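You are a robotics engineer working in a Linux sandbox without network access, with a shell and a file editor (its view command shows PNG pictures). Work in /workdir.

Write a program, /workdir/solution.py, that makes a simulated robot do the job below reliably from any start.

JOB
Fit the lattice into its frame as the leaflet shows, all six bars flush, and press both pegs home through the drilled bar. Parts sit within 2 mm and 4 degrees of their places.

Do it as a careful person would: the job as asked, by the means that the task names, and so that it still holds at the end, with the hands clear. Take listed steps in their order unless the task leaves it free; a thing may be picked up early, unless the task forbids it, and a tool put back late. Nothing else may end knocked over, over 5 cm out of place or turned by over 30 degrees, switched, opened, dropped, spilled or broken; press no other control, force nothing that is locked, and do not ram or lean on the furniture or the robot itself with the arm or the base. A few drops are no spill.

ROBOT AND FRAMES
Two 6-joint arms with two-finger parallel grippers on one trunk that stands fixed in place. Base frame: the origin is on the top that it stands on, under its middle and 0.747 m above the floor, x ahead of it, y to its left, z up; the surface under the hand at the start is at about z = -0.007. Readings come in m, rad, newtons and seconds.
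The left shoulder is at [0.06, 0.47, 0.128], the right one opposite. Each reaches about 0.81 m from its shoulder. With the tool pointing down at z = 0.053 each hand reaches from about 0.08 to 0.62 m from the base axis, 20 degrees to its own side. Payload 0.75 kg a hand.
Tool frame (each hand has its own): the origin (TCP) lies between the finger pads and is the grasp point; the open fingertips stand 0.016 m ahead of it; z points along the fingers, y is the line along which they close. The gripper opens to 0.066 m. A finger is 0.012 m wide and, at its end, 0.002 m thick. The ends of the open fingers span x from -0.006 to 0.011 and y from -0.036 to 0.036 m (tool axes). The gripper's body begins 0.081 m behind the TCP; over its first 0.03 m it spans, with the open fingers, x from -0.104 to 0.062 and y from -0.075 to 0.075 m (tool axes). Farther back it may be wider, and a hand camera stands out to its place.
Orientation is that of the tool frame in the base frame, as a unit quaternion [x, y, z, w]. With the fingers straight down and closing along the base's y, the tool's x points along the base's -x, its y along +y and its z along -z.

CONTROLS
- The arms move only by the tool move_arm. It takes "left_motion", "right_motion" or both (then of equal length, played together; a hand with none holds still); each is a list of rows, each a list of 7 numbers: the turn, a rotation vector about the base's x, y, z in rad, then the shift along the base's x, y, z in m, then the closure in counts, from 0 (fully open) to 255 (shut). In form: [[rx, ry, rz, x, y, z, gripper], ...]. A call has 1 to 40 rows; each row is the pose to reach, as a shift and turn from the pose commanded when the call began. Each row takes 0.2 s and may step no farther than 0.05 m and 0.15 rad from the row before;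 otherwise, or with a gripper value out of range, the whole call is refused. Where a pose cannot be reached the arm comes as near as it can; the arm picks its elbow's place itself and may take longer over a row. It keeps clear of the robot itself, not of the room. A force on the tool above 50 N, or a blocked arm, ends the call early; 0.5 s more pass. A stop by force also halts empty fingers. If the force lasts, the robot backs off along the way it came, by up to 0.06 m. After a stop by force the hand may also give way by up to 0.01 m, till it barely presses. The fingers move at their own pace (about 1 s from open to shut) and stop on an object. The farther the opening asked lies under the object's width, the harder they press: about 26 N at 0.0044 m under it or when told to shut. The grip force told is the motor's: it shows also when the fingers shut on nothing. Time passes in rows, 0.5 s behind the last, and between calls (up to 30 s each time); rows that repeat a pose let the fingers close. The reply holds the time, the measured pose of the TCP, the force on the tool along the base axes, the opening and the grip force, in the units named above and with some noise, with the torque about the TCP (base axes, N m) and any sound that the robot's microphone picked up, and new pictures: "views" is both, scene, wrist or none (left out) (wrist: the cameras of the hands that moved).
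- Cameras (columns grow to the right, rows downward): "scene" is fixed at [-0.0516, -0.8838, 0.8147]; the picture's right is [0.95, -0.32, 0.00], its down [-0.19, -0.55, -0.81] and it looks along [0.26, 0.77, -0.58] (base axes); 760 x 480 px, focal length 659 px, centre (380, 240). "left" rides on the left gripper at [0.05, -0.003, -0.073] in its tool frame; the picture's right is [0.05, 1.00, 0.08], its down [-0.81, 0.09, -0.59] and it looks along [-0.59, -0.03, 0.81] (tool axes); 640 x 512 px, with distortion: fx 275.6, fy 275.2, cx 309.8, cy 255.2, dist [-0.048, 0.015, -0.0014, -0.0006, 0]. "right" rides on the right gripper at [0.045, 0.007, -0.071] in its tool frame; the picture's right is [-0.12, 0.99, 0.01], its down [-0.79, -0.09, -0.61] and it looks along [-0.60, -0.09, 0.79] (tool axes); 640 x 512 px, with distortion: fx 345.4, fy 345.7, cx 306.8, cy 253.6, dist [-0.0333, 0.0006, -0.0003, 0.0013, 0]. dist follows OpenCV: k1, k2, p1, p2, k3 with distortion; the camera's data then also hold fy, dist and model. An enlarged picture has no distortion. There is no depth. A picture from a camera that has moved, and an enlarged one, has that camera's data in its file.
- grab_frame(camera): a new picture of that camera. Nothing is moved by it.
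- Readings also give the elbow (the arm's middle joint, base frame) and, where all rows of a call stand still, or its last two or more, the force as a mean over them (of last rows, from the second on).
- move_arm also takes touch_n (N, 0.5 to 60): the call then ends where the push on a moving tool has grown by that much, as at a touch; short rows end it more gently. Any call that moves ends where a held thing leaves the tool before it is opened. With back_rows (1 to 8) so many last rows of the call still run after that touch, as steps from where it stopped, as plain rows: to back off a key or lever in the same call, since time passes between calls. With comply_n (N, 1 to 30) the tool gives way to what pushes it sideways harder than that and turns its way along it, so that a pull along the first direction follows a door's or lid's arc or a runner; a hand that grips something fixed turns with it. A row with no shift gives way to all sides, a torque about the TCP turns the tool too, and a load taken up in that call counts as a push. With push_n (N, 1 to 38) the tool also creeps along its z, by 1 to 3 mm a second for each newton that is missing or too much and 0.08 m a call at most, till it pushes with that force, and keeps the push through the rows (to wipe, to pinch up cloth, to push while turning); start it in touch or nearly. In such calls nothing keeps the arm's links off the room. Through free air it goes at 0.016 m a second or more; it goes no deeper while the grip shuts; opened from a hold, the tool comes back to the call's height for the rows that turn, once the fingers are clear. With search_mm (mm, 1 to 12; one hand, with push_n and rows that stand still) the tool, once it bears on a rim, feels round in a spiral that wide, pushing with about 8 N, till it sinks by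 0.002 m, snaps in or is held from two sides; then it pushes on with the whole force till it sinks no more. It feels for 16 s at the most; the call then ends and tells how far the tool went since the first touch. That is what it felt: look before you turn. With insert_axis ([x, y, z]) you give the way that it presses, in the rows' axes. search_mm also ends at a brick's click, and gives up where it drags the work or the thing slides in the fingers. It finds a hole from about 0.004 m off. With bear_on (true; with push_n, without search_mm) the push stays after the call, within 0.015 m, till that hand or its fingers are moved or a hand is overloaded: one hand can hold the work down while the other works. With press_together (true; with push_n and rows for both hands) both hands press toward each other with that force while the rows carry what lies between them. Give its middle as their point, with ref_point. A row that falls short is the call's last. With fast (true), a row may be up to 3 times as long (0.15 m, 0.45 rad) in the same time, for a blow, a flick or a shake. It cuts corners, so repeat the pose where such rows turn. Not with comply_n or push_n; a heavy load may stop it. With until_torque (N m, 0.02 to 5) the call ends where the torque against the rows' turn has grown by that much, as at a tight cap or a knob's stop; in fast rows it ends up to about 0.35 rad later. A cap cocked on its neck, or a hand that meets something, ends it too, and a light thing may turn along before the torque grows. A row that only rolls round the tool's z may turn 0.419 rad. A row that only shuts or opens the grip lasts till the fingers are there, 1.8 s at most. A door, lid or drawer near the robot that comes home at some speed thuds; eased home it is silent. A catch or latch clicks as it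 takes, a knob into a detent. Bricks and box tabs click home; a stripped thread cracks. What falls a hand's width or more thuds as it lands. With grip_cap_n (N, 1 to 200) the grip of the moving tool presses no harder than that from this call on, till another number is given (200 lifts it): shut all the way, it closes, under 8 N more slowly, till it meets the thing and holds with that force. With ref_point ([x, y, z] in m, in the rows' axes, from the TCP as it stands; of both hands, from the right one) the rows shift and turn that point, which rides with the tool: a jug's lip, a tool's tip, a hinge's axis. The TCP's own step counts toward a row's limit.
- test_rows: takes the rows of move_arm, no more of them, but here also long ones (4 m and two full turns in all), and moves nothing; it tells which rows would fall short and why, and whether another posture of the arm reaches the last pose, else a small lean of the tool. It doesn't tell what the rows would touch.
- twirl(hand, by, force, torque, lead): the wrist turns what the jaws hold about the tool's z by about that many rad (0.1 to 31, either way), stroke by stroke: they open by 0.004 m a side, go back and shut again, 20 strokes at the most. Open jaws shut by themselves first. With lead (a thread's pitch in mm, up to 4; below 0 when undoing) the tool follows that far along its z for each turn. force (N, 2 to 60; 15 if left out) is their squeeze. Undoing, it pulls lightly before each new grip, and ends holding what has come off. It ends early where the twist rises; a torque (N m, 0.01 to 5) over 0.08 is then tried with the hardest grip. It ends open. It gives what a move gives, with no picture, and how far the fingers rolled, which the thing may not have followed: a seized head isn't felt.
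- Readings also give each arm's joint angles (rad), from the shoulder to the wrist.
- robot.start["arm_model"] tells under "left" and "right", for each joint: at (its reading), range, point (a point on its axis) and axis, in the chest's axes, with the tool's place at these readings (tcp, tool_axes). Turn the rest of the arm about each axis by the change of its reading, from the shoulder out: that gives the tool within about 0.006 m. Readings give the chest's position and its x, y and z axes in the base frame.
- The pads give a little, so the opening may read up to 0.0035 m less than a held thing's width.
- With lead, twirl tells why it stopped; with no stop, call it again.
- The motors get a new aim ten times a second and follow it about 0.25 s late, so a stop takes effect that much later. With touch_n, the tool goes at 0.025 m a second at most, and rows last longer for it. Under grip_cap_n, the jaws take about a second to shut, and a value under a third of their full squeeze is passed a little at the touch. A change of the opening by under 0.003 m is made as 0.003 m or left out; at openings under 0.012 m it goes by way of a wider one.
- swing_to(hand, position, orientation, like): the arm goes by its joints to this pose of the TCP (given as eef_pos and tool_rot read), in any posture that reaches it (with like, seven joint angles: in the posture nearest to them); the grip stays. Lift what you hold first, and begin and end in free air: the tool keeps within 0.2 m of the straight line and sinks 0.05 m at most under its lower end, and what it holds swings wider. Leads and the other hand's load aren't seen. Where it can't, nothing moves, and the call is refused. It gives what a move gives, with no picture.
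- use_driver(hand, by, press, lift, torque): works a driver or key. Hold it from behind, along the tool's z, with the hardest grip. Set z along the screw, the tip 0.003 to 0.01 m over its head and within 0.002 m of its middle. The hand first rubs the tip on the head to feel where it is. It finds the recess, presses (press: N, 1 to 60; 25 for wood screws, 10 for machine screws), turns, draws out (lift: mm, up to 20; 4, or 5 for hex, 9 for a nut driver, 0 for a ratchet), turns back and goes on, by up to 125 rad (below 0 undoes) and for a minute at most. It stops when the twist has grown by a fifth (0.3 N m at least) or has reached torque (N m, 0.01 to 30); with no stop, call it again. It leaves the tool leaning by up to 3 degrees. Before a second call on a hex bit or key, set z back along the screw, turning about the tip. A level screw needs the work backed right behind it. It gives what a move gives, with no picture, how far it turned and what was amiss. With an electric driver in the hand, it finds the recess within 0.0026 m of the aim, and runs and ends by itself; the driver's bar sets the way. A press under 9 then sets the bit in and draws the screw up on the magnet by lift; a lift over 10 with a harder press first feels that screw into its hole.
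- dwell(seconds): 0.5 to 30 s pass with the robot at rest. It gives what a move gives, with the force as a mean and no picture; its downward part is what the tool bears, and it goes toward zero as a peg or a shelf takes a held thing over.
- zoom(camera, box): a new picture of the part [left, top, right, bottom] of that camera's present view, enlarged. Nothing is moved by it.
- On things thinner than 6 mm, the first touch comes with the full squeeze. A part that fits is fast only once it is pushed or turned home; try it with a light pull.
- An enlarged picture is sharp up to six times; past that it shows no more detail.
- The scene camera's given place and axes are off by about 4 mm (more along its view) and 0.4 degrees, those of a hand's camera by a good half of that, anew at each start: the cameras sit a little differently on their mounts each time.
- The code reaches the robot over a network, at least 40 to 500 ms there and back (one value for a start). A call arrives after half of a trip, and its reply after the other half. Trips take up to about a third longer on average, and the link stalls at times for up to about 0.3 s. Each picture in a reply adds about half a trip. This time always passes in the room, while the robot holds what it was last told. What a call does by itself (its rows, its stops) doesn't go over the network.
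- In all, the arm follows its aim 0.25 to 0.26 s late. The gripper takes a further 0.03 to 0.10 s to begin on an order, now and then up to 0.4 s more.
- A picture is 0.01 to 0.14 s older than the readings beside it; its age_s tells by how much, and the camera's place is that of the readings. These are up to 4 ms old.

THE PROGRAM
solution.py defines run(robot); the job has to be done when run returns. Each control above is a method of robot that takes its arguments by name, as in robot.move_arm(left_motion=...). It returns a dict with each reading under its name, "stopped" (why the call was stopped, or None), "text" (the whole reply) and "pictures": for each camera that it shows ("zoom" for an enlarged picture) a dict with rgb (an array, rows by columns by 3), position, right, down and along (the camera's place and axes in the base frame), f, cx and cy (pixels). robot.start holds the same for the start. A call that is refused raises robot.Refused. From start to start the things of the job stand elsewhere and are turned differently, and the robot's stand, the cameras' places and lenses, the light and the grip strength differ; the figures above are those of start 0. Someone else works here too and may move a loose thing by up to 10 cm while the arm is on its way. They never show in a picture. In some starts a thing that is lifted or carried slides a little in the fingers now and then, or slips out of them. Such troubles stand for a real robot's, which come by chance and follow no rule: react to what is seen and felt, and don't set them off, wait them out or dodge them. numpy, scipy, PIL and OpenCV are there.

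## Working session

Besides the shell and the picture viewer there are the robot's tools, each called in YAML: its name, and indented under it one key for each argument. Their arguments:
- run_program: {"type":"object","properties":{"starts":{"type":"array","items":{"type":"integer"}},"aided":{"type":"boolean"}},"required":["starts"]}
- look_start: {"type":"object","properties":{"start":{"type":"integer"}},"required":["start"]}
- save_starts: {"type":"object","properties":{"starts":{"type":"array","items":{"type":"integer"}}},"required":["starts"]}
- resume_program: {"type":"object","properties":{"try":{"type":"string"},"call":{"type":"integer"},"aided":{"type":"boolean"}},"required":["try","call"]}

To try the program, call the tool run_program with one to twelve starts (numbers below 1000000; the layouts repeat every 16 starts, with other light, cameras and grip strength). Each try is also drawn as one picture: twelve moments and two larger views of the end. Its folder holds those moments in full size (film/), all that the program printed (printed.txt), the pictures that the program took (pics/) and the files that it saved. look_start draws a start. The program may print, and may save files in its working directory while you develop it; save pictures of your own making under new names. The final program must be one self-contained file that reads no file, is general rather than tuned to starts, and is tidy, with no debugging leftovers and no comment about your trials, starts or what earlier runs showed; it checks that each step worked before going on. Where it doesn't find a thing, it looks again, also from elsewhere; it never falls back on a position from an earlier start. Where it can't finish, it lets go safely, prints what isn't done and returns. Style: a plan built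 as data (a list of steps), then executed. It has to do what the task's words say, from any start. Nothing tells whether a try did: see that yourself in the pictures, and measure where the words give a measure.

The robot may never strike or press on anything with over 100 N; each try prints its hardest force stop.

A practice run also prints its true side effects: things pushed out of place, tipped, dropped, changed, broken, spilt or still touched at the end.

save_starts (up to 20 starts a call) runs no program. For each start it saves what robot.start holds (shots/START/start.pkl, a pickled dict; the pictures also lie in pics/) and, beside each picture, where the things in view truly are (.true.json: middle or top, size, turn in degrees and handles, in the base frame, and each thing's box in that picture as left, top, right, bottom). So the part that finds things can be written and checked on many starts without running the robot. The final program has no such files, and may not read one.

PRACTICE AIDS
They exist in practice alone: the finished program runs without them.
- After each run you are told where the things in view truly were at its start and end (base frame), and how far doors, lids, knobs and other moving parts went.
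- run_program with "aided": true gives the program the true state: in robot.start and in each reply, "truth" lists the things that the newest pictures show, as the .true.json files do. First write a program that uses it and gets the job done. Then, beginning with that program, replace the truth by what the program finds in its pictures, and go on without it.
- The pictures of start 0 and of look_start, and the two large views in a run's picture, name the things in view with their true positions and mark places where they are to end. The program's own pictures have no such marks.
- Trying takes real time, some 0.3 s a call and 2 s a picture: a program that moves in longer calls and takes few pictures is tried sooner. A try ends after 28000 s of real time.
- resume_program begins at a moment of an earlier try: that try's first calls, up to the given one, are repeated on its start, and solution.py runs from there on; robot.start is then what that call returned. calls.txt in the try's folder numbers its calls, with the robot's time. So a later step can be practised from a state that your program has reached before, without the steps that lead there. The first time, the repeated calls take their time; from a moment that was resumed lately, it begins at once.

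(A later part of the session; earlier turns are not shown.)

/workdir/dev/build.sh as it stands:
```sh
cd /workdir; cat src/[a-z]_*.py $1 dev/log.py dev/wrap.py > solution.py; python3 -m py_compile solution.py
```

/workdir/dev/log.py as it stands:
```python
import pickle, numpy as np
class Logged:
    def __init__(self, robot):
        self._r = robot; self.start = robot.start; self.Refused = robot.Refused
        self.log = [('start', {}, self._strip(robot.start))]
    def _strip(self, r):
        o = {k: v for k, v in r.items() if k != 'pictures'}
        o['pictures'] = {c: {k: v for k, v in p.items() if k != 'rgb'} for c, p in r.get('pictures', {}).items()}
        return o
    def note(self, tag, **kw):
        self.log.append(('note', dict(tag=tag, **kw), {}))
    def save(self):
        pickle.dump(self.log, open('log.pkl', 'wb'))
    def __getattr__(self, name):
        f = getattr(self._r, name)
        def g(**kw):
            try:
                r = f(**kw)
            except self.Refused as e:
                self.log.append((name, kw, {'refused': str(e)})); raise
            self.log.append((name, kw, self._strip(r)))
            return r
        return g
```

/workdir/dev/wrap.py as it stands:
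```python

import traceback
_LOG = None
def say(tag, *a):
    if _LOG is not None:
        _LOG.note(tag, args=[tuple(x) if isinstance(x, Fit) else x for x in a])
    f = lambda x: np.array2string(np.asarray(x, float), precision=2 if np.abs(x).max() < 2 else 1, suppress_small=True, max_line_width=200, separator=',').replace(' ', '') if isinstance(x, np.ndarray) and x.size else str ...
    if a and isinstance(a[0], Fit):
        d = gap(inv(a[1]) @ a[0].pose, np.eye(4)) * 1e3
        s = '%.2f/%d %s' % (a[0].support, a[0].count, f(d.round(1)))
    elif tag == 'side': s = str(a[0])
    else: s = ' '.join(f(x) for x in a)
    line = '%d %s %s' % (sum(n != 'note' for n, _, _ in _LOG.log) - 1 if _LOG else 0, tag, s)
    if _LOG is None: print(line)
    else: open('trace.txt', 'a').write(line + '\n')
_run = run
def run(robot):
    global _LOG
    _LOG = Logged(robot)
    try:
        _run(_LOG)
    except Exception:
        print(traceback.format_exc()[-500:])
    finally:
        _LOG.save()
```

```bash
cd /workdir && cat src/b_vis.py
```

```text
# ---------------------------------------------------------------- seeing

LIGHT = np.array([0.3, 0.35, 0.35])
RED = np.array([1.0, -0.4, -0.6])
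WARM = LIGHT + 2 * RED


class View:
    """A picture with its camera model."""

    def __init__(self, picture):
        self.rgb = np.asarray(picture['rgb'])[..., :3].astype(np.float32)
        axes = np.column_stack([picture['right'], picture['down'], picture['along']])
        self.pose = pose(Rotation.from_matrix(axes).as_matrix(), picture['position'])
        self.focal = np.array([picture['f'], picture.get('fy', picture['f'])])
        self.centre = np.array([picture['cx'], picture['cy']]) - 0.5
        self.dist = np.asarray(picture.get('dist', np.zeros(5)), float)
        self.size = np.array(self.rgb.shape[1::-1])
        self.arm = self.joints = None
        soft = cv2.GaussianBlur(self.rgb, (0, 0), 1.0)
        top = soft.max(2)
        black = (top < 0.36 * np.percentile(top, 75)) & (top - soft.min(2) < 8 + 0.25 * top)
        black = cv2.morphologyEx(black.astype(np.uint8), cv2.MORPH_OPEN, np.ones((7, 7)))
        self.robot_mask = black.astype(np.float32)

    def project(self, points):
        local = apply(inv(self.pose), points)
        depth = np.maximum(local[..., 2], 1e-3)
        x, y = local[..., 0] / depth, local[..., 1] / depth
        k1, k2, p1, p2, k3 = self.dist
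        r = np.minimum(x * x + y * y, 3.0)
        near = r < 3.0
        u = x * k + near * (2 * p1 * x * y + p2 * (r + 2 * x * x))
        v = y * k + near * (2 * p2 * x * y + p1 * (r + 2 * y * y))
        return np.stack([u, v], -1) * self.focal + self.centre

    def sample(self, uv, image=None):
        image = self.rgb if image is None else image
        where = uv.reshape(len(uv), -1, 2).astype(np.float32)
        values = cv2.remap(image, where, None, cv2.INTER_LINEAR, borderMode=cv2.BORDER_REPLICATE)
        return values.reshape(uv.shape[:-1] + image.shape[2:])

    def shows(self, uv):
        """Which pixels lie in the picture and are not covered by the robot."""
        return ((uv > 2) & (uv < self.size - 3)).all(-1) & (self.sample(uv, self.robot_mask) < 0.3)


class Timber:
    """A box with box-shaped cuts. Its top stands out from its surroundings by the tint."""

    def __init__(self, size, cuts, tint):
        self.half, self.tint = np.array(size) / 2, tint
        cuts = np.clip(np.reshape(cuts, (-1, 2, 3)), -self.half, self.half)
        ticks = [np.unique(np.r_[-h, h, cuts[..., a].ravel()].round(9)) for a, h in enumerate(self.half)]
        middles = np.stack(np.meshgrid(*[(t[1:] + t[:-1]) / 2 for t in ticks], indexing='ij'), -1)
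        solid = np.ones(middles.shape[:3], bool)
        for low, high in cuts:
            solid &= ~((middles > low) & (middles < high)).all(-1)
        self.boxes = np.array([[[ticks[a][cell[a] + e] for a in range(3)] for e in (0, 1)]
                               for cell in np.argwhere(solid)])
        rows, axis = [], np.eye(3)
        for a, b, c in ((0, 1, 2), (1, 2, 0), (2, 0, 1)):
            cells = np.pad(solid, 1).transpose(a, b, c)
            for i, j, k in np.ndindex(len(ticks[a]) - 1, len(ticks[b]), len(ticks[c])):
                around = cells[i + 1, j:j + 2, k:k + 2]
                if around.sum() != 1:
                    continue
                out_b, out_c = 1 - 2 * np.argwhere(around)[0]
                low, high = ticks[a][i:i + 2]
                count = max(1, round((high - low) / 0.003))
                for s in low + (np.arange(count) + 0.5) * (high - low) / count:
                    point = s * axis[a] + ticks[b][j] * axis[b] + ticks[c][k] * axis[c]
                    rows.append([point, axis[a], out_b * axis[b], out_c * axis[c]])
        self.rim = np.array(rows).transpose(1, 0, 2)

    def hides(self, T, view, points):
        """Which of the points this piece covers in the view."""
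        points = apply(inv(T), points)
        ray = apply(inv(T), view.pose[:3, 3]) - points
        scale = norm(ray)[:, None] / np.where(np.abs(ray) < 1e-9, 1e-9, ray)
        enter, leave = 0.0003, norm(ray)[:, None]
        for a in range(3):
            t0, t1 = [(self.boxes[None, :, e, a] - points[:, a, None]) * scale[:, a, None] for e in (0, 1)]
            enter, leave = np.maximum(enter, np.minimum(t0, t1)), np.minimum(leave, np.maximum(t0, t1))
        return (leave > enter).any(1)

    def edges(self, T, view):
        """Edge points that face the camera, each with its direction, its inner side and its tint."""
        points, along, one, two = self.rim @ T[:3, :3].T
        points = points + T[:3, 3]
        ray = unit(view.pose[:3, 3] - points)
        a, b = (ray * one).sum(1), (ray * two).sum(1)
        swap = (b + 2 * (two[:, 2] > 0.7) * (b > 0) > a + 2 * (one[:, 2] > 0.7) * (a > 0))[:, None]
        face, inward = np.where(swap, two, one), -np.where(swap, one, two)
        top = face[:, 2] > 0.7
        keep = (np.maximum(a, b) > 0.12) & (inward[:, 2] < 0.7) & ~self.hides(T, view, points)
        return points[keep], along[keep], inward[keep], np.outer(top[keep], self.tint)


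class Dowel:
    """A dark cylinder along its z axis."""

    def __init__(self, radius, length):
        self.half = np.array([radius, radius, length / 2])

    def edges(self, T, view):
        radius, _, half = self.half
        eye = apply(inv(T), view.pose[:3, 3])
        rows = [[[0, s * radius, z], [0, 0, 1], [0, -s, 0]]
                for s in (-1, 1) for z in np.linspace(-0.85, 0.85, 14) * half]
        for end, a in itertools.product((-1, 1), np.linspace(-1, 1, 7)):
            x, y = np.cos(a) * np.sign(half - end * eye[2]), np.sin(a)
            rows.append([[radius * x, radius * y, end * (half - 0.0004)], [-y, x, 0], [0, 0, -end]])
        facing = T @ flat(0, 0, 0, np.arctan2(eye[1], eye[0]))
        points, along, inward = np.array(rows).transpose(1, 0, 2) @ facing[:3, :3].T
        return points + T[:3, 3], along, inward, np.tile(-LIGHT, (len(points), 1))


def make_shape(kind, side):
    """The model of one kind of part, for a frame of this side."""
    top, half = HEIGHT / 2, NOTCH / 2
    lines = (-SPACING, 0, SPACING)
    from_above = [[(x - half, -1, top - UPPER_CUT), (x + half, 1, 1)] for x in lines]
    from_below = [[(x - half, -1, -1), (x + half, 1, LOWER_CUT - top)] for x in lines]
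    laps = [[(x - LAP, -1, -1), (x + LAP, 1, LOWER_CUT - top)] for x in (-0.5, 0.5)]
    if kind == 'peg':
        return Dowel(PEG_RADIUS * side, PEG_LENGTH * side)
    if kind == 'frame':
        window = [[(RAIL - 0.5, RAIL - 0.5, -1), (0.5 - RAIL, 0.5 - RAIL, 1)]]
        size, cuts = (1, 1, HEIGHT), window + from_above + np.array(from_above)[..., [1, 0, 2]].tolist()
    elif kind == 'block':
        size, cuts = BLOCK, []
    else:
        size, cuts = (1, WIDTH, HEIGHT), laps + (from_above if kind == 'pale' else from_below)
    return Timber(np.array(size) * side, np.array(cuts) * side, LIGHT if kind in ('frame', 'pale') else WARM)


Fit = namedtuple('Fit', 'pose support count cov')


def edge_hits(view, uv, tangent, normal, tint, reach):
    """The three strongest colour steps across each edge point: offsets in pixels, and strengths."""
    step = 0.5 if reach < 8 else 1.0
    s = np.arange(-np.ceil(reach) - 2, np.ceil(reach) + 2.01, step)
    line = uv[:, None] + s[:, None] * normal[:, None]
    profile = view.sample(line[:, :, None] + np.linspace(-1, 1, 5)[:, None] * tangent[:, None, None]).mean(2)
    x = np.arange(-2, 2.01, step)
    kernel = x * np.exp(-x * x)
    slope = cv2.filter2D(profile, -1, kernel[None] / (kernel @ x), borderType=cv2.BORDER_REPLICATE)
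    size = np.sqrt((slope * slope).mean(2) + 2 * slope.var(2))
    fitting = ((slope / (profile + 12) * tint[:, None]).sum(2) >= 0) & view.shows(line + 2 * normal[:, None])
    a, b, c = size[:, :-2], size[:, 1:-1], size[:, 2:]
    peaks = np.where((b > a) & (b >= c) & (b > 2.5) & (np.abs(s[1:-1]) <= reach) & fitting[:, 1:-1], b, 0)
    offsets = s[1:-1] + step * 0.5 * (a - c) / np.minimum(a - 2 * b + c, -1e-6)
    best = np.argsort(-peaks, 1)[:, :3]
    strength = np.take_along_axis(peaks, best, 1)
    strength *= strength > 0.25 * strength[:, :1]
    return np.where(strength > 0, np.take_along_axis(offsets, best, 1), 0), strength


def edge_evidence(shape, T, view, others, reach):
    """For each edge point in view: its motion with the pose, nearby hits, and its search range."""
    points, along, inward, tint = shape.edges(T, view)
    uv = view.project(points)
    keep = ((uv > 2) & (uv < view.size - 3)).all(1)
    for other, place in others:
        keep &= ~other.hides(place, view, points + 0.0004 * (unit(view.pose[:3, 3] - points) - inward) - [0, 0, 0.0008])
    if keep.sum() < 3:
        return None
    points, along, inward, tint, uv = [x[keep] for x in (points, along, inward, tint, uv)]
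    tangent = view.project(points + 0.0009 * along) - uv
    normal = unit(tangent[:, ::-1] * [1, -1])
    normal *= np.sign(((view.project(points + 0.001 * inward) - uv) * normal).sum(1) + 1e-9)[:, None]
    motion = np.stack([((view.project(points + 1e-5 * e) - uv) * normal).sum(1) / 1e-5 for e in np.eye(3)], 1)
    ranges = np.maximum(reach * norm(motion), 1.8)
    offsets, strength = edge_hits(view, uv, tangent, normal, tint, np.percentile(ranges, 80))
    motion = np.c_[motion, np.cross(points - T[:3, 3], motion)]
    return motion, offsets, strength / (strength + 6), ranges, view.shows(uv + 2 * normal)


def fit(shape, T, views, spread, others=(), reach=0.004):
    """Lays the shape's edges onto the pictures' edges.

    spread is how far the pose may be off, in the shape's own axes; others are the (shape, pose)
    pairs that may cover it. The support is the share of its visible edge points that were found.
    """
    first, axes = T, np.kron(np.eye(2), T[:3, :3])
    prior = axes @ np.diag(np.asarray(spread, float) ** -2) @ axes.T
    for width in [w for w in (0.008, 0.008, 0.006, 0.004, 0.003, 0.002, 0.001, 0.001) if w <= reach]:
        evidence = [e for e in (edge_evidence(shape, T, view, others, width) for view in views) if e]
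        if not evidence:
            return Fit(T, 0.0, 0, np.linalg.inv(prior))
        motion, offsets, trust, ranges, shown = [np.concatenate(x) for x in zip(*evidence)]
        step, pull, index = np.zeros(6), prior @ gap(first, T), np.arange(len(motion))
        for share in (0.6, 0.5, 0.4, 0.3, 0.3, 0.3):
            sigma = share * ranges
            likely = trust * np.exp(-0.5 * ((offsets - (motion @ step)[:, None]) / sigma[:, None]) ** 2)
            weight = likely.max(1) / (2 * sigma) ** 2
            information = motion.T @ (motion * weight[:, None]) + prior
            step = np.linalg.solve(information, motion.T @ (weight * offsets[index, likely.argmax(1)]) + pull)
        T = nudged(T, step)
    found = likely.max(1) > 0.1
    return Fit(T, found.sum() / max((shown | found).sum(), 8), found.sum(), np.linalg.inv(information))


def darkness(views, point, radius, cover=None):
    """How much darker a spot on a level face is than the wood round it: near 1 for a hole."""
    ring = np.array([[np.cos(a), np.sin(a), 0] for a in np.arange(8) * np.pi / 4]) * radius
    values = []
    for view in views:
        uv = view.project(point + np.array([0.4 * ring, 1.6 * ring]))
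        steep = unit(view.pose[:3, 3] - point)[2] > 0.75
        if steep and view.shows(uv[1]).all() and not (cover and cover[0].hides(cover[1], view, point[None])[0]):
            inner, outer = np.median(view.sample(uv)[..., 0], axis=1)
            values.append(1 - inner / max(inner, outer, 1))
    return np.mean(values) if values else 0.0


class Chart:
    """Pictures laid onto a level plane, as if seen from straight above."""
    CELL = 0.002

    def __init__(self, views, z, low, high):
        self.z, self.low, self.layers = z, low, []
        x, y = [np.arange(a, b, self.CELL) for a, b in zip(low, high)]
        grid = np.stack(np.broadcast_arrays(x[None], y[:, None], z), -1)
        for view in views:
            uv = view.project(grid)
            shown = cv2.erode(view.shows(uv).astype(np.uint8), np.ones((5, 5)))
            weight = shown * unit(view.pose[:3, 3] - grid)[..., 2] ** 8
            self.layers.append((cv2.GaussianBlur(np.log(view.sample(uv) + 12), (0, 0), 0.9), weight))

    def inflow(self, tint):
        """Summed over a patch, this tells how steadily the tint grows across the patch's outline."""
        total = 0
        for colour, weight in self.layers:
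            dy, dx = np.gradient(colour @ tint)
            size = np.hypot(dx, dy) + 0.04
            total = total - weight * (np.gradient(dx / size, axis=1) + np.gradient(dy / size, axis=0))
        return (total / (0.02 + sum(weight for _, weight in self.layers))).astype(np.float32)

    def matches(self, shape, count, span=180):
        """The (score, pose) pairs where the outline of the shape's top fits best."""
        r = int(norm(shape.half[:2]) / self.CELL) + 2
        stencil = np.zeros((8 * r + 1, 8 * r + 1), np.float32)
        tops = shape.boxes[shape.boxes[:, 1, 2] > shape.half[2] - 1e-6]
        for (x0, y0, _), (x1, y1, _) in np.round(tops / self.CELL * 4 + 4 * r + 0.5).astype(int):
            stencil[y0:y1, x0:x1] = 1
        outline = sum(np.abs(np.diff(stencil, axis=a)).sum() for a in (0, 1)) / 4
        stencil, inflow = cv2.blur(stencil, (5, 5)) / outline, self.inflow(shape.tint)
        best, yaws = np.full_like(inflow, -1), np.zeros_like(inflow)
        for degrees in range(-span // 2, span // 2, 2):
            warp = cv2.getRotationMatrix2D((4 * r, 4 * r), -degrees, 0.25) - [0, 0, 3 * r]
            kernel = cv2.warpAffine(stencil, warp, (2 * r + 1, 2 * r + 1))
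            score = cv2.filter2D(inflow, -1, kernel, borderType=cv2.BORDER_CONSTANT)
            yaws[score > best] = np.radians(degrees)
            best = np.maximum(best, score)
        rows, columns = np.indices(best.shape) * self.CELL
        places, found = columns + self.low[0] + 1j * (rows + self.low[1]), []
        for _ in range(count):
            j = np.unravel_index(best.argmax(), best.shape)
            found.append((best[j], flat(places[j].real, places[j].imag, self.z - shape.half[2], yaws[j])))
            away = (places - places[j]) * np.exp(-1j * yaws[j])
            best[(np.abs(away.real) < shape.half[0]) & (np.abs(away.imag) < 1.5 * shape.half[1])] = -1
        return found
```

```bash
cd /workdir && cat src/c_arm.py
```

```text
# ---------------------------------------------------------------- the arms

JOINTS = [0, 1, 3, 4, 5, 6]
SAG = np.array([0, 0.014, 0.02, 0, -0.004, 0])  # where the soft joints rest, against their command
DRAG = np.array([0.004, 0.012, 0.010, 0.003, 0.004, 0.004])  # how far friction holds them back
FULL_OPENING, HAND_LENGTH, FINGERTIP = 0.066, 0.2, 0.016
EASY_REACH, FULL_REACH = 0.52, 0.597  # from the shoulder to the wrist


class Arm:
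    """One arm: its calibrated kinematics, and moves that allow for its sag and friction."""

    def __init__(self, robot, name):
        self.robot, self.name, self.sign = robot, name, 1 if name == 'left' else -1
        start = robot.start
        model, chest = start['arm_model'][name], np.array(start['chest position'])
        self.rest, self.range, points, axes = [np.array(model[key], float)[JOINTS]
                                               for key in ('at', 'range', 'point', 'axis')]
        self.points, self.axes = points + chest, unit(axes)
        self.shoulder = self.points[1]
        self.tip = pose(Rotation.from_matrix(np.transpose(model['tool_axes'])).as_matrix(), model['tcp'] + chest)
        self.bias, self.mount, self.sag = np.zeros(6), np.zeros(6), SAG.copy()
        self.lens = inv(self.read_pose(start)) @ View(start['pictures'][name]).pose
        self.jaws = FULL_OPENING
        self.note(start)
        self.command = self.forward(self.joints - SAG)[0]

    def read_pose(self, reply):
        return pose(Rotation.from_quat(reply[self.name + '_tool_rot']).as_matrix(), reply[self.name + '_eef_pos'])

    def note(self, reply):
        """Takes in the readings of a reply, and its picture if it has one."""
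        picture = reply.get('pictures', {}).get(self.name)
        self.view = View(picture) if picture else None
        read = self.view.pose @ inv(self.lens) if picture else self.read_pose(reply)
        self.joints = self.inverse(read, np.array(reply[self.name + '_joint angles'])[JOINTS])
        self.opening = reply[self.name + '_opening']
        if picture:
            self.view.arm, self.view.joints, self.view.pose = self, self.joints, self.camera(self.joints)[0]

    @property
    def tool(self):
        return self.forward(self.joints + self.bias)[0]

    def forward(self, joints):
        """The tool's pose at these joint angles, and how it moves with each."""
        R, t, axes, points = np.eye(3), np.zeros(3), [], []
        for axis, point, angle in zip(self.axes, self.points, joints - self.rest):
            axes.append(R @ axis)
            points.append(R @ point + t)
            R = R @ turn(axis * angle)
            t = points[-1] - R @ point
        T = pose(R, t) @ self.tip
        return T, np.hstack([np.cross(axes, T[:3, 3] - points), axes]).T

    def camera(self, joints):
        """The camera's true pose at these readings, and how it moves with bias and mount."""
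        T, motion = self.forward(joints + self.bias)
        C = T @ nudged(self.lens, self.mount)
        motion[:3] += np.cross(motion[3:].T, C[:3, 3] - T[:3, 3]).T
        return C, np.hstack([motion, np.kron(np.eye(2), T[:3, :3])])

    def wrist(self, T):
        """From the shoulder to the wrist."""
        return T[:3, 3] - HAND_LENGTH * T[:3, 2] - self.shoulder

    def bearings(self, T):
        """The way the arm points, and how far the hand is twisted against that."""
        x, y, _ = self.wrist(T)
        return np.arctan2(y, x), wrap(yaw_of(T) - np.arctan2(y, x))

    def inverse(self, T, joints=None):
        wrist = self.wrist(T)
        T = shifted(T, unit(wrist) * min(0, FULL_REACH + 0.006 - norm(wrist)))
        if joints is None:
            bearing, twist = self.bearings(T)
            bend = np.arccos(min(norm(wrist) / (FULL_REACH + 0.009), 0.98))
            slope, dip = np.arccos(unit(wrist)[2]), np.arctan2(T[:2, 2] @ unit(wrist[:2]), -T[2, 2])
            joints = np.array([-self.sign * bearing, slope - bend - 0.2, 2 * bend + 0.2, 0,
                               max(np.pi - dip - slope - bend, 0.4), self.sign * twist])
        for _ in range(25):
            reached, motion = self.forward(joints)
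            step = np.linalg.solve(motion.T @ motion + 1e-6 * np.eye(6), motion.T @ gap(T, reached))
            joints = joints + step * 0.3 / max(np.abs(step).max(), 0.3)
            joints[2] = max(joints[2], 0.25)
            if np.abs(step).max() < 1e-3:
                break
        return joints

    def strain(self, T):
        """How awkward a pose is for this arm; infinite where it is out of reach."""
        reach = norm(self.wrist(T))
        if reach > FULL_REACH or norm(self.wrist(T)[:2]) < 0.12:
            return np.inf
        joints = self.inverse(T)
        if joints[4] < 0.3 or (joints < self.range[:, 0] + 0.12).any() or (joints > self.range[:, 1] - 0.12).any():
            return np.inf
        return (max(0, reach - EASY_REACH) / 0.06) ** 3 + (joints[5] / 3) ** 2 + 4 * max(0, 0.8 - joints[4]) ** 2

    def line(self, A, B, step):
        """Poses on the straight way from A to B, the hand twisting the way that the wrist allows."""
        a, b = sum(self.bearings(A)), sum(self.bearings(B))
        lean = turn([0, 0, -a]) @ A[:3, :3]
        tilt = turn_of(turn([0, 0, -b]) @ B[:3, :3] @ lean.T)
        shift = B[:3, 3] - A[:3, 3]
        count = int(max(norm(shift), np.hypot(b - a, norm(tilt)) / 3.5) / step) + 1
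        return [pose(turn([0, 0, a + (b - a) * s]) @ turn(tilt * s) @ lean, A[:3, 3] + shift * s)
                for s in np.arange(1, count + 1) / count]

    def play(self, commands, **options):
        """Sends commanded poses as rows, split so as to keep within the limits of a row and a call."""
        commands = list(commands)
        closure = float(np.clip(255 * (1 - self.jaws / FULL_OPENING), 0, 255))
        while commands:
            rows, last = [], self.command
            while commands and len(rows) < 40 and norm(gap(last, self.command)[3:]) < 2.8:
                step = gap(commands[0], last)
                parts = np.ceil(max(norm(step[:3]) / 0.048, norm(step[3:]) / 0.13))
                last = nudged(last, step / parts) if parts > 1 else commands.pop(0)
                rows.append(np.roll(gap(last, self.command), 3).tolist() + [closure])
            reply = self.robot.move_arm(**{self.name + '_motion': rows}, **({} if commands else options))
            self.command = last
            self.note(reply)
            if reply['stopped']:
                self.sag, self.command = SAG.copy(), self.forward(self.joints - SAG)[0]
                raise Trouble(f"the {self.name} arm stopped: {reply['stopped']}")

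    def go(self, *goals, step=0.03, touching=False, look=False):
        """Moves through true tool poses. In free air it learns the joints' sag from where they end."""
        joints = self.joints + self.bias
        lead = np.clip((self.inverse(self.command, self.joints) - self.joints + self.sag) / DRAG, -1, 1)
        travel, commands = np.zeros(6), []
        for A, B in zip((self.tool,) + goals, goals):
            for T in self.line(A, B, step):
                change = self.inverse(T, joints) - joints
                joints = joints + change
                lead, travel = np.clip(lead + change / 0.001, -1, 1), np.clip(travel + change / 0.005, -1, 1)
                aim = joints - self.bias - self.sag + DRAG * lead
                commands.append(self.forward(aim)[0])
        self.play(commands + commands[-1:] * (2 * look), **({'views': 'wrist'} if look else {}))
        if not touching:
            lag = self.joints - aim
            self.sag = np.where(np.abs(travel) > 0.99, lag + DRAG * travel, np.clip(self.sag, lag - DRAG, lag + DRAG))
            if np.abs(self.sag - SAG).max() > 0.15:
                self.sag, self.command = SAG.copy(), self.forward(self.joints - SAG)[0]
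        return self.view

    def grip(self, opening):
        self.jaws = opening
        self.play([self.command] * 2)


def calibrate(arms, sightings, frame, side):
    """Finds the joints' and cameras' offsets, with the frame's pose and side, from sightings of it.

    A sighting holds a view, the frame's pose in that camera for a side of 1, and its covariance.
    """
    spread = np.r_[np.tile([0.03] * 6 + [0.003] * 3 + [0.004] * 3, 2), np.ones(5)]
    wobble = np.diag([0.0005 ** 2] * 3 + [0.002 ** 2] * 3)
    for _ in range(5):
        offsets = np.concatenate([np.r_[arm.bias, arm.mount] for arm in arms] + [np.zeros(5)])
        information, pull = np.diag(spread ** -2), -offsets / spread ** 2
        for view, seen, cov in sightings:
            camera, camera_motion = view.arm.camera(view.joints)
            T = camera @ pose(seen[:3, :3], seen[:3, 3] * side)
            ray, lever, motion = T[:3, 3] - camera[:3, 3], np.eye(6), np.zeros((6, 29))
            lever[:3, 3:] = np.cross(np.eye(3), ray).T
            first = 12 * arms.index(view.arm)
            motion[:, first:first + 12] = lever @ camera_motion
            motion[[0, 1, 2, 5], [24, 25, 26, 27]] = -1
            motion[:3, 28] = ray
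            error, weight = gap(T, frame), np.linalg.inv(cov + lever @ wobble @ lever.T)
            weight /= 1 + error @ weight @ error / 20
            information += motion.T @ weight @ motion
            pull -= motion.T @ weight @ error
        step = np.linalg.solve(information, pull)
        for arm, part in zip(arms, step[:24].reshape(2, 2, 6)):
            arm.bias, arm.mount = arm.bias + part[0], arm.mount + part[1]
        frame, side = nudged(frame, np.r_[step[24:27], 0, 0, step[27]]), side * (1 + step[28])
    return frame, side
```

```bash
cd /workdir && cat src/d_bench.py
```

```text
# ---------------------------------------------------------------- what is where

ON_TABLE = (0.005, 0.004, 0.003, 0.005, 0.005, 0.03)
ANYHOW = (0.02, 0.02, 0.02, 0.06, 0.06, 0.06)
Part = namedtuple('Part', 'kind pose')
Place = namedtuple('Place', 'kind line')


class Assembly:
    """Shapes that move as one: (shape, pose within the whole) pairs."""

    def __init__(self, members):
        self.members = members

    def edges(self, T, view):
        return [np.concatenate(x) for x in zip(*[shape.edges(T @ at, view) for shape, at in self.members])]

    def hides(self, T, view, points):
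        return np.any([shape.hides(T @ at, view, points) for shape, at in self.members], axis=0)


def spot_frame(view):
    """The frame in a picture from an uncalibrated camera: a fit for a frame of side 1, scaled to 0.24."""
    chart = Chart([view], 0.017, (-0.02, -0.38), (0.58, 0.42))
    found = [chart.matches(make_shape('frame', side), 1, span=90)[0] for side in np.arange(0.2, 0.275, 0.012)]
    found.sort(key=lambda match: -match[0])
    return max((fit(make_shape('frame', 0.24), T, [view], ANYHOW, reach=0.008) for _, T in found[:2]),
               key=lambda f: f.support)


class Bench:
    """The frame (its x axis through the two holes), the places filled so far, and the loose parts."""

    def __init__(self, frame, side, views):
        self.side, self.height = side, HEIGHT * side
        self.shapes = {kind: make_shape(kind, side) for kind in ('frame', 'pale', 'brown', 'drilled', 'block', 'peg')}
        self.filled, self.loose, self.block = [], [], []
        floors = [[x * side, 0, (HEIGHT / 2 - UPPER_CUT) * side] for x in (-HOLE_AT, HOLE_AT)]
        ways = [frame, frame @ flat(0, 0, 0, np.pi / 2)]
        holes = [sum(darkness(views, p, PEG_RADIUS * side, (self.shapes['frame'], T)) for p in apply(T, floors))
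                 for T in ways]
        say('holes', np.round(holes, 2))
        if abs(holes[0] - holes[1]) < 0.2:
            raise Trouble("the frame's holes are not seen")
        self.frame = ways[np.argmax(holes)]

    def seat(self, place):
        """Where the part of a place belongs, within the frame."""
        if place.kind == 'peg':
            return flat(place.line * HOLE_AT * self.side, 0, (PEG_LENGTH - HEIGHT) / 2 * self.side)
        return flat(0, 0, 0, np.pi / 2 * (place.kind == 'pale')) @ flat(0, place.line * SPACING * self.side, 0)

    def panel(self):
        bars = [(self.shapes[p.kind], self.seat(p)) for p in self.filled if p.kind != 'peg']
        return Assembly([(self.shapes['frame'], np.eye(4))] + bars)

    def surroundings(self, T):
        """What may cover a part that lies at T."""
        near = [p for p in self.loose if p.kind != 'peg' and 0.015 < norm(gap(p.pose, T)[:3]) < self.side]
        return [(self.panel(), self.frame)] + self.block + [(self.shapes[p.kind], p.pose) for p in near]

    def follow_frame(self, view, held=()):
        """Measures the frame anew, as it slides a little whenever something is pressed into it."""
        panel = self.panel()
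        found = fit(panel, self.frame, [view], (0.004, 0.004, 0.003, 0.004, 0.004, 0.02),
                    [(panel, self.frame), *held], reach=0.008)
        say('frame', found, self.frame)
        if found.support < 0.5 or found.count < 20:
            raise Trouble('the frame is not where it was')
        self.frame = found.pose

    def refit(self, shape, T, views, others=()):
        """The best fit of a part in the two views that show it best."""
        def remoteness(view):
            return norm(view.pose[:3, 3] - T[:3, 3]) - view.shows(view.project(apply(T, shape.rim[0]))).mean()
        return max((fit(shape, T, [view], ON_TABLE, others) for view in sorted(views, key=remoteness)[:2]),
                   key=lambda f: f.support * min(1, f.count / 30))

    def has_holes(self, T, views):
        ends = apply(T, [[x * self.side, 0, self.height / 2] for x in (-HOLE_AT, HOLE_AT)])
        return sum(darkness(views, end, PEG_RADIUS * self.side) for end in ends)

    def take_stock(self, views):
        """Finds the loose bars and pegs in pictures of the whole table."""
        top = self.frame[2, 3] + self.height / 2
        chart = Chart(views, top, (-0.1, -0.72), (0.7, 0.78))
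        self.loose, self.block = [], []
        taken = []
        for kind in ('pale', 'brown'):
            shape, found = self.shapes[kind], []
            for score, T in chart.matches(shape, 16):
                on_frame = np.abs(apply(inv(self.frame), T[:3, 3])).max() < self.side / 2
                if score > 0.45 and not on_frame and all(norm(gap(T, other)[:3]) > 0.02 for other in taken):
                    refined = self.refit(shape, T, views)
                    found.append((score + refined.support / 2, refined.pose))
            found.sort(key=lambda match: -match[0])
            say(kind, np.round([f[0] for f in found[:5]], 2))
            missing = 3 - sum((p.kind == 'pale') == (kind == 'pale') for p in self.filled if p.kind != 'peg')
            for rating, T in found[:missing]:
                if rating > 1.0:
                    if kind == 'brown': say('holes', round(self.has_holes(T, views), 2))
                    self.loose.append(Part('drilled' if kind == 'brown' and self.has_holes(T, views) > 0.4 else kind, T))
                    taken.append(T)
        self.find_pegs(chart, views)

    def find_pegs(self, chart, views):
        block, peg, options = self.shapes['block'], self.shapes['peg'], []
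        for score, T in chart.matches(block, 6):
            refined = self.refit(block, T, views)
            near = sorted(views, key=lambda view: norm(view.pose[:3, 3] - T[:3, 3]))[:3]
            middle = (PEG_FOOT + PEG_LENGTH / 2 - BLOCK[2] / 2) * self.side
            pegs = [fit(peg, refined.pose @ flat(x * self.side, 0, middle), near, [0.001] * 3 + [0.02] * 3,
                        [(block, refined.pose)], reach=0.002) for x in (-PEG_AT, PEG_AT)]
            options.append((score + refined.support / 2 + max(p.support for p in pegs) / 2, refined.pose, pegs))
        say('block', np.round([o[0] for o in options], 2))
        _, T, pegs = max(options, key=lambda option: option[0])
        say('pegs', np.round([p.support for p in pegs], 2))
        self.block = [(block, T)]
        self.loose += [Part('peg', p.pose) for p in sorted(pegs, key=lambda p: -p.support) if p.support > 0.4]
```

```bash
cd /workdir && cat src/e_job.py; cat dev/env.py dev/util.py dev/lay.py dev/t5.py
```

```text
# ---------------------------------------------------------------- the work

CARRY_HEIGHT = 0.066
LEANS = np.radians([0, 8, 16, 23, 30, 36])
HAND_OUTLINE = np.array([[x, s * y, z] for s in (-1, 0, 1) for x, y, z in (
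    (0, 0.036, 0.016), (0.035, 0.075, -0.08), (-0.035, 0.075, -0.08), (0, 0.075, -0.08), (0.064, 0.012, -0.07),
    (-0.104, 0.025, -0.1), (-0.104, 0.025, -0.15), (0.035, 0.035, -0.22), (-0.035, 0.035, -0.22))])


class Job:
    """The steps of the job. Each raises Trouble where its check fails."""

    def __init__(self, robot):
        self.arms = [Arm(robot, 'left'), Arm(robot, 'right')]
        self.bench = None
        self.out = list(self.arms)

    # ---- getting about

    def ahead(self):
        """The frame's pose, turned so that its x axis points away from the robot."""
        return flat(*self.bench.frame[:3, 3], wrap(yaw_of(self.bench.frame), np.pi / 2))

    def crowding(self, T):
        """A cost for the hand coming near the mast, or the leaflet that leans behind the frame."""
        points = apply(T, HAND_OUTLINE)
        x, y, z = points.T
        room = np.hypot(x + 0.25 * np.maximum(z - 0.08, 0), y) - np.interp(z, (0.05, 0.12), (0.05, 0.025))
        x, y, z = apply(inv(self.ahead()), points).T
        leaflet = np.maximum.reduce([self.bench.side / 2 + 0.04 + 0.45 * z - x, np.abs(y) - 0.3, z - 0.27])
        return (max(0, 0.04 - min(room.min(), leaflet.min())) / 0.015) ** 2

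    def travel(self, arm, goal, look=False):
        """Takes the hand to a goal, high over the parts and crossing on the robot's side."""
        here = arm.tool
        z = max(0.12, min(here[2, 3], goal[2, 3]))
        way = [shifted(here, -here[:3, 2] * (z - here[2, 3]))] if here[2, 3] < z - 0.01 else []
        if abs(goal[1, 3] - here[1, 3]) > 0.15 and goal[0, 3] > max(here[0, 3], 0.25) + 0.05:
            way.append(pose(goal[:3, :3], [max(here[0, 3], 0.25), goal[1, 3], max(z, goal[2, 3])]))
        return arm.go(*way, goal, look=look)

    def engage(self, arm):
        """Parks every arm but this one."""
        for other in self.out:
            if other is not arm:
                self.travel(other, pose(hand_turn(-0.5 * other.sign), [0.26, 0.44 * other.sign, 0.24]))
        self.out = [arm] if arm else []

    def viewpoint(self, arm, target, distance, yaw):
        """A comfortable pose from which the camera looks down on the target."""
        def option(lean):
            x, y, _ = unit((target - arm.shoulder) * [1, 1, 0])
            R = turn(np.array([y, -x, 0]) * lean) @ hand_turn(yaw, -0.35)
            return pose(R, target - R @ apply(arm.lens, distance * unit(np.array([0, -0.15, 1]))))
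        return option(min(np.arange(0.1, 0.8, 0.05), key=lambda lean: arm.strain(option(lean)) + 3 * lean))

    def look_at_frame(self, arm):
        self.engage(arm)
        arm.jaws = FULL_OPENING
        return self.travel(arm, self.viewpoint(arm, self.bench.frame[:3, 3], 0.29, -arm.sign * 1.4), look=True)

    # ---- looking

    def scan(self, arm):
        """Pictures of this arm's half of the table, from the outside inward."""
        self.engage(arm)
        arm.jaws = FULL_OPENING
        return [self.travel(arm, pose(hand_turn(-arm.sign * np.pi / 2, lean), [0.27, arm.sign * y, 0.3]), look=True)
                for y, lean in ((0.62, 0), (0.48, 0), (0.35, 0), (0.22, 0), (0.13, 0.15))]

    def survey(self):
        """Finds the frame, calibrates both arms on it and finds the parts."""
        overview, sightings, frame = [], [], None
        for arm in self.arms:
            views = self.scan(arm)
            overview += views
            fits = [(view, spot_frame(view)) for view in views[2:]]
            best = max((found for _, found in fits), key=lambda f: f.support)
            if frame is None and best.support < 0.8:
                raise Trouble('the frame is not seen')
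            frame = flat(*best.pose[:2, 3], 0.005, yaw_of(best.pose)) if frame is None else frame
            for yaw, distance in ((2.2, 0.3), (1.5, 0.27), (0.8, 0.34), (0.1, 0.3)):
                view = arm.go(self.viewpoint(arm, frame[:3, 3], distance, -arm.sign * yaw), look=True)
                fits.append((view, spot_frame(view)))
            say('sightings', np.round([f.support for v, f in fits], 2))
            fits = [(view, found) for view, found in fits if found.support > 0.8]
            if len(fits) < 4:
                raise Trouble(f'the {arm.name} camera does not see the frame well')
            for view, found in fits:
                quarters = np.round((yaw_of(frame) - yaw_of(found.pose)) / (np.pi / 2))
                seen = inv(view.pose) @ found.pose @ flat(0, 0, 0, quarters * np.pi / 2)
                sightings.append((view, pose(seen[:3, :3], seen[:3, 3] / 0.24), found.cov))
        frame, side = calibrate(self.arms, sightings, frame, 0.24)
        close = [view for view, _, _ in sightings]
        for view in overview + close:
            view.pose = view.arm.camera(view.joints)[0]
        say('side', round(side, 4), [(a.bias, a.mount) for a in self.arms], frame)
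        self.bench = Bench(frame, side, close)
        self.bench.take_stock(overview)

    # ---- bars

    def bar_hold(self, lean):
        """The tool's pose on a bar: near its middle, but clear of the bar that crosses there."""
        bench = self.bench
        return pose(hand_turn(0, lean), [-0.085 * bench.side - 0.012 * np.sin(lean), 0, bench.height / 2 + 0.001])

    def bar_route(self, A, B):
        """A bar's poses between two places: drawn back from the leaflet, and round the arm's foot."""
        ahead, half = self.ahead(), self.bench.side / 2
        A, B = raised(A, CARRY_HEIGHT), raised(B, CARRY_HEIGHT)
        x, y, _ = A[:3, 3]
        lane = min(x, ahead[0, 3] - 0.01 - max(0, np.tan(yaw_of(ahead)) * (y - ahead[1, 3])))
        by_foot = abs(y) > 0.37
        lane = max(lane, 0.16 + half) if by_foot else lane
        along = A[:3, 0] / A[0, 0] if abs(A[0, 0]) > 0.8 else np.array([1.0, 0, 0])
        back = shifted(A, along * (lane - x))
        return [A, back] + [shifted(back, [0, np.sign(y) * 0.36 - back[1, 3], 0])] * int(by_foot) + [B]

    def plan_bar(self, T, goal):
        """The easiest way to take a bar from T to the goal: (cost, arm, hold, T, goal), ends chosen."""
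        options, ends = [], (np.eye(4), flat(0, 0, 0, np.pi))
        for arm, lean, a, b in itertools.product(self.arms, LEANS, ends, ends):
            hold = self.bar_hold(lean)
            first, last = T @ a @ hold, goal @ b @ hold
            cost = 3 * lean ** 2 + lean + 0.3 * abs(sum(arm.bearings(first)) - sum(arm.bearings(last)))
            cost += max(arm.strain(S @ hold) for S in self.bar_route(T @ a, goal @ b)) + self.crowding(last)
            options.append((cost, arm, hold, T @ a, goal @ b))
        return min(options, key=lambda option: option[0])

    def pick(self, arm, kind, T, hold, measure):
        """Closes in on a part, measuring it on the way, and grips it. Gives the hold as it turned out."""
        width = 2 * self.bench.shapes[kind].half[1]
        self.engage(arm)
        arm.jaws = FULL_OPENING
        T = measure(T, self.travel(arm, T @ hold @ flat(0, 0, -0.1), look=True))
        arm.jaws = width + 0.014
        T = measure(T, arm.go(T @ hold @ flat(0, 0, -0.035), step=0.015, look=True))
        for distance in (0.018, 0):
            arm.go(T @ hold @ flat(0, 0, -distance), step=0.006)
        say('grasp', gap(arm.tool, T @ hold) * 1e3)
        arm.grip(0)
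        if not width - 0.004 < arm.opening < width + 0.003:
            raise Trouble(f'the grip on the {kind} part is {arm.opening * 1000:.0f} mm wide')
        self.bench.loose = [p for p in self.bench.loose if norm(gap(p.pose, T)[:3]) > 0.015]
        x, _, z = apply(inv(T), arm.tool[:3, 3])
        return T, pose(hold[:3, :3], [x, 0, z])

    def pick_bar(self, arm, kind, T, hold):
        def measure(guess, view):
            found = fit(self.bench.shapes[kind], guess, [view], ON_TABLE, self.bench.surroundings(guess), reach=0.006)
            say('bar', found, guess)
            if found.support < 0.6 or found.count < 20:
                raise Trouble(f'the {kind} bar is not where it was')
            return flat(*found.pose[:3, 3], yaw_of(found.pose))
        return self.pick(arm, kind, T, hold, measure)

    def bar_in_hand(self, arm, kind, hold, others=()):
        """The tool's pose on the held bar, from the arm's latest picture."""
        found = fit(self.bench.shapes[kind], arm.tool @ inv(hold), [arm.view],
                    (0.004, 0.002, 0.002, 0.002, 0.06, 0.01), others, reach=0.006)
        say('held', found, arm.tool @ inv(hold))
        if found.support < 0.5:
            raise Trouble(f'the {kind} bar is not seen in the hand')
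        return inv(found.pose) @ arm.tool

    def sink(self, arm, T, lead):
        """Lowers the hand over T, aiming a lead below where it is, till it gets no farther."""
        for _ in range(6):
            before = arm.tool[2, 3]
            arm.go(raised(T, before - lead - T[2, 3]), step=0.003, touching=True)
            if arm.tool[2, 3] > before - 0.001:
                break

    def seat_bar(self, arm, kind, seat, hold):
        """Lowers one end into its notch, slides its shoulder against the rail and lets the other end down."""
        bench, shape, height = self.bench, self.bench.shapes[kind], self.bench.height
        end = -np.sign((bench.frame[:3, 3] - self.origin) @ (bench.frame @ seat)[:3, 0] + 1e-9)
        for attempt in range(6):
            hold = self.bar_in_hand(arm, kind, hold)
            bench.follow_frame(arm.view, [(shape, arm.tool @ inv(hold))])
            goal = bench.frame @ seat
            slide = end * (0.003 if kind == 'pale' else 0.001 * ((attempt + 1) // 2))
            tip = turn([0, end * 0.05 * (kind == 'pale'), 0])
            for z in (0.016, 0.006):
                arm.go(goal @ pose(tip, [-slide, 0, height + z + 0.004 * (kind == 'pale')]) @ hold, step=0.008)
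            say('over', gap(inv(goal) @ arm.tool @ inv(hold), pose(tip, [-slide, 0, height])) * 1e3)
            arm.go(goal @ pose(tip, [-slide, 0, 0.55 * height]) @ hold,
                   goal @ pose(tip, [0.4 * slide, 0, 0.4 * height]) @ hold,
                   goal @ flat(slide, 0, 0.1 * height) @ hold, step=0.002, touching=True)
            self.sink(arm, goal @ flat(slide, 0, 0) @ hold, 0.008)
            arm.play([arm.command] * 2, views='wrist')
            hold = self.bar_in_hand(arm, kind, hold, [(bench.panel(), bench.frame)])
            ends = apply(inv(goal) @ arm.tool @ inv(hold), [[-bench.side / 2, 0, 0], [bench.side / 2, 0, 0]])[:, 2]
            say('ends', ends * 1e3)
            if ends.max() < 0.004:
                return
            end = -end
            arm.go(raised(arm.tool, height), step=0.006, touching=True)
            arm.go(raised(goal, CARRY_HEIGHT) @ hold, step=0.012, look=True)
        raise Trouble(f'the {kind} bar does not go in')

    def let_go(self, arm):
        arm.go(raised(arm.tool, 0.0005), touching=True)
        arm.grip(arm.opening + 0.011)
        arm.go(arm.tool @ flat(0, 0, -0.04), step=0.01)

    def fit_bar(self, place):
        bench = self.bench
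        parts = [p for p in bench.loose if p.kind == place.kind]
        if not parts:
            raise Trouble(f'no {place.kind} bar is seen')
        part = max(parts, key=lambda p: p.pose[1, 3])
        cost, arm, hold, T, goal = self.plan_bar(part.pose, bench.frame @ bench.seat(place))
        say('plan', arm.name, round(cost, 2), np.degrees(np.arccos(-hold[2, 2])).round(), np.degrees([yaw_of(T), yaw_of(goal)]))
        if cost == np.inf:
            raise Trouble('out of reach')
        T, hold = self.pick_bar(arm, place.kind, T, hold)
        arm.go(raised(T, 0.03) @ hold, step=0.01)
        arm.go(*[S @ hold for S in self.bar_route(T, goal)], step=0.02, look=True)
        self.seat_bar(arm, place.kind, inv(bench.frame) @ goal, hold)
        self.let_go(arm)
        bench.filled.append(place)
        view = self.look_at_frame(arm)
        bench.follow_frame(view)
        found = fit(bench.shapes[place.kind], bench.frame @ bench.seat(place), [view], (0.002, 0.0003, 0.005, 0.002, 0.05, 0.002),
                    [(bench.panel(), bench.frame)])
        say('CHECK', found, bench.frame @ bench.seat(place))

    def bar_places(self):
        places = [Place('pale', k) for k in (-1, 0, 1)] + [Place('brown', k) for k in (-1, 1)] + [Place('drilled', 0)]
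        return sorted(places, key=lambda p: (('pale', 'brown', 'drilled').index(p.kind), -(self.bench.frame @ self.bench.seat(p))[1, 3]))


def run(robot):
    job = Job(robot)
    job.engage(None)
    job.survey()
    job.origin = job.bench.frame[:3, 3]
    for place in job.bar_places():
        job.fit_bar(place)
    job.engage(None)
import sys,time,glob; sys.path.insert(0,'/workdir/dev')
exec(''.join(open(f).read() for f in sorted(glob.glob('/workdir/src/[a-z]_*.py'))+['/workdir/dev/log.py','/workdir/dev/wrap.py']))
from util import *; from mont import mont; from lay import layout
class Fake: pass
def load(run):
    Lg=loadrun(run); r=Fake(); r.start=dict(Lg[0][2]); r.start['pictures']={c:withrgb(p) for c,p in r.start['pictures'].items()}
    job=Job(r); arms=job.arms; V=[]; k=0
    for n,kw,o in Lg[1:]:
        if n=='note' and kw['tag']=='side':
            for a,(b,m) in zip(arms,kw['args'][1]): a.bias,a.mount=b,m
            job.L,job.FT=kw['args'][0],kw['args'][2]
    for n,kw,o in Lg[1:]:
        k+=n!='note'
        if n=='note' and V: V[-1].notes.append(kw)
        for a in arms:
            if a.name in o.get('pictures',{}):
                o=dict(o,pictures={a.name:withrgb(o['pictures'][a.name])}); a.note(o); V.append(a.view); a.view.call=k; a.view.tool=a.tool; a.view.notes=[]
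    job.log=Lg
    return job,V
def loadcal(s,n='009'):
    job,V=load(f'runs/{n}_start{s}'); FT,L,c=pickle.load(open(f'runs/{n}_start{s}/cal.pkl','rb'))
    for a,(b,m) in zip(job.arms,c): a.bias,a.mount=b,m
    for v in V: v.pose=v.arm.camera(v.joints)[0]
    return job,V,FT,L
def overlay(v,items,k=2):
    im=big(v,k)
    for (sh,T),col in zip(items,[(0,255,0),(255,0,255),(0,200,255),(255,255,0)]*5): dots(im,v.project(sh.edges(T,v)[0]).clip(-999,2000),col,k)
    return im
import glob, json, pickle, os
from PIL import Image
import numpy as np, cv2
np.set_printoptions(precision=2, suppress=True, linewidth=220)
def loadpic(f):
    p = json.load(open(f[:-4] + '.json')); p['rgb'] = np.array(Image.open(f).convert('RGB')); p['file']=f
    return p
def loadrun(run):
    L = pickle.load(open(run + '/log.pkl', 'rb'))
    files = {c: sorted(glob.glob(f'{run}/pics/*_{c}.png'), key=lambda f:int(os.path.basename(f).split('_')[0])) for c in ('left', 'right', 'scene', 'zoom')}
    for n, kw, o in L:
        for c, p in o.get('pictures', {}).items():
            p['file'] = files[c].pop(0) if files[c] else None
    return L
def withrgb(p): return dict(p, rgb=np.array(Image.open(p['file']).convert('RGB')))
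def dots(img, uv, col=(0, 255, 0), k=2):
    for u in uv: cv2.circle(img, tuple(int(x) for x in (((u + 0.5) * k - 0.5) * 16).round()), 16, col, -1, cv2.LINE_AA, 4)
    return img
def big(view, k=2): return cv2.resize(view.rgb.clip(0, 255).astype(np.uint8), None, fx=k, fy=k, interpolation=cv2.INTER_CUBIC)
import json,glob,numpy as np,os
def layout(k):
    out=[]
    for s in range(k,200,16):
        for f in glob.glob(f'/workdir/shots/{s}/pics/*.true.json'):
            for t in json.load(open(f))['things']:
                if not any(o['name']==t['name'] and np.hypot(*np.subtract(o['centre'][:2],t['centre'][:2]))<0.004 for o in out): out.append(t)
    return out
if __name__=='__main__':
    for k in range(16):
        T=layout(k); f=lambda t:'(%.2f %.2f %d)'%(*t['centre'][:2],(t['yaw']+90)%180-90)
        g=lambda n:[t for t in T if n in t['name']]
        print(k,'F',f(g('lattice frame')[0]),g('lattice frame')[0]['size'][0],' '.join(t['name'][0].upper()+f(t) for t in sorted(g('lattice bar'),key=lambda t:-t['centre'][1])),'pegs',f(g('peg block')[0]),'leaf',[f(t) for t in g('leaflet')])
    import collections
    d=collections.defaultdict(list)
    for k in range(16):
        for t in layout(k): d[t['name']].append(t['centre']+t['size'])
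    for n,v in d.items(): v=np.array(v); print(n,len(v),v.min(0)[:2],v.max(0)[:2],np.median(v[:,3:],0))
from env import *
for s in (0,1,2,3,4,5,6,8):
    job,V,FT,L=loadcal(s); W=V[:5]+V[9:14]; lay=layout(s); t0=time.time()
    job.bench=b=Bench(FT,L,V); b.take_stock(W); t1=time.time()
    o=[]
    for p in b.loose:
        t=min(lay,key=lambda t:np.hypot(*(p.pose[:2,3]-t['centre'][:2]))); o.append(p.kind in t['name'])
    pl=[]
    for place in job.bar_places():
        part=max([p for p in b.loose if p.kind==place.kind],key=lambda p:p.pose[1,3]); b.loose=[p for p in b.loose if p is not part]
        cost,arm,hold,T,goal=job.plan_bar(part.pose,b.frame@b.seat(place))
        pl.append('%s %.1f %d %d>%d'%(arm.name[0],cost,*np.degrees([np.arccos(-hold[2,2]),yaw_of(T),yaw_of(goal)]).round()))
    print('==',s,sum(o),len(o),'%.1f %.1f'%(t1-t0,time.time()-t1),pl)
```

```bash
cd /workdir && sed -i 's/if rating > 1.0:/if rating > 1.08:/' src/d_bench.py && sh dev/build.sh && echo ok
```

```text
ok
```

run_program:
  starts: [7]

```text
start 7: the program ran to its end; ended at 420 s after 188 calls; force stops 0; side effects: lt high1 is still touched; picture: runs/010_start7/film.png
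truly, at the start (base frame, m): lattice frame middle [0.317, 0.042, 0.007], turned -82.0 degrees; pale lattice bar middle [0.356, 0.414, 0.007], turned 22.0 degrees; pale lattice bar middle [0.301, 0.257, 0.007], turned 6.0 degrees; pale lattice bar middle [0.295, -0.219, 0.007], turned -176.0 degrees; brown lattice bar middle [0.32, -0.118, 0.007], turned 5.0 degrees; drilled lattice bar middle [0.346, -0.176, 0.007], turned -3.0 degrees; brown lattice bar middle [0.297, 0.219, 0.007], turned -177.0 degrees; dark peg middle [0.145, 0.344, 0.024], turned -48.0 degrees; dark peg middle [0.187, 0.341, 0.024], turned 171.0 degrees; guide bar middle [0.507, -0.47, 0.003], turned -86.0 degrees; brass spacer middle [0.375, -0.306, 0.006], turned -113.0 degrees; short rail blank middle [0.262, -0.575, 0.006], turned -51.0 degrees; drill jig leaflet middle [0.668, -0.511, 0.132], turned -83.0 degrees; peg block middle [0.166, 0.343, 0.006], turned -4.0 degrees; bush block middle [0.412, -0.768, 0.005], turned 7.0 degrees
truly, at the end (base frame, m): lattice frame middle [0.325, 0.046, 0.007], turned -83.0 degrees; pale lattice bar middle [0.319, 0.103, 0.007], turned 7.0 degrees; pale lattice bar middle [0.325, 0.046, 0.007], turned 7.0 degrees; pale lattice bar middle [0.332, -0.01, 0.007], turned -173.0 degrees; brown lattice bar middle [0.269, 0.039, 0.007], turned 97.0 degrees; drilled lattice bar middle [0.325, 0.043, 0.073], turned 97.0 degrees; brown lattice bar middle [0.381, 0.053, 0.007], turned 97.0 degrees; dark peg middle [0.145, 0.344, 0.024], turned -48.0 degrees; dark peg middle [0.187, 0.341, 0.024], turned 171.0 degrees; lattice leaflet middle [0.591, -0.001, 0.132], turned -86.0 degrees; peg block middle [0.166, 0.343, 0.006], turned -4.0 degrees; trial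 dowel middle [0.135, 0.656, 0.025], turned -82.0 degrees; brass spacer middle [0.375, -0.306, 0.006], turned -113.0 degrees; trial dowel middle [0.13, 0.695, 0.025], turned -82.0 degrees; red wedge middle [0.256, 0.722, 0.021], turned -78.0 degrees; dowel block middle [0.095, 0.67, 0.007], turned 8.0 degrees
most recent call last):
  File "solution.py", line 947, in run
    _run(_LOG)
    ~~~~^^^^^^
  File "solution.py", line 902, in run
    job.fit_bar(place)
    ~~~~~~~~~~~^^^^^^^
  File "solution.py", line 882, in fit_bar
    self.seat_bar(arm, place.kind, inv(bench.frame) @ goal, hold)
    ~~~~~~~~~~~~~^^^^^^^^^^^^^^^^^^^^^^^^^^^^^^^^^^^^^^^^^^^^^^^^
  File "solution.py", line 862, in seat_bar
    raise Trouble(f'the {kind} bar does not go in')
<run_path>.Trouble: the drilled bar does not go in
```

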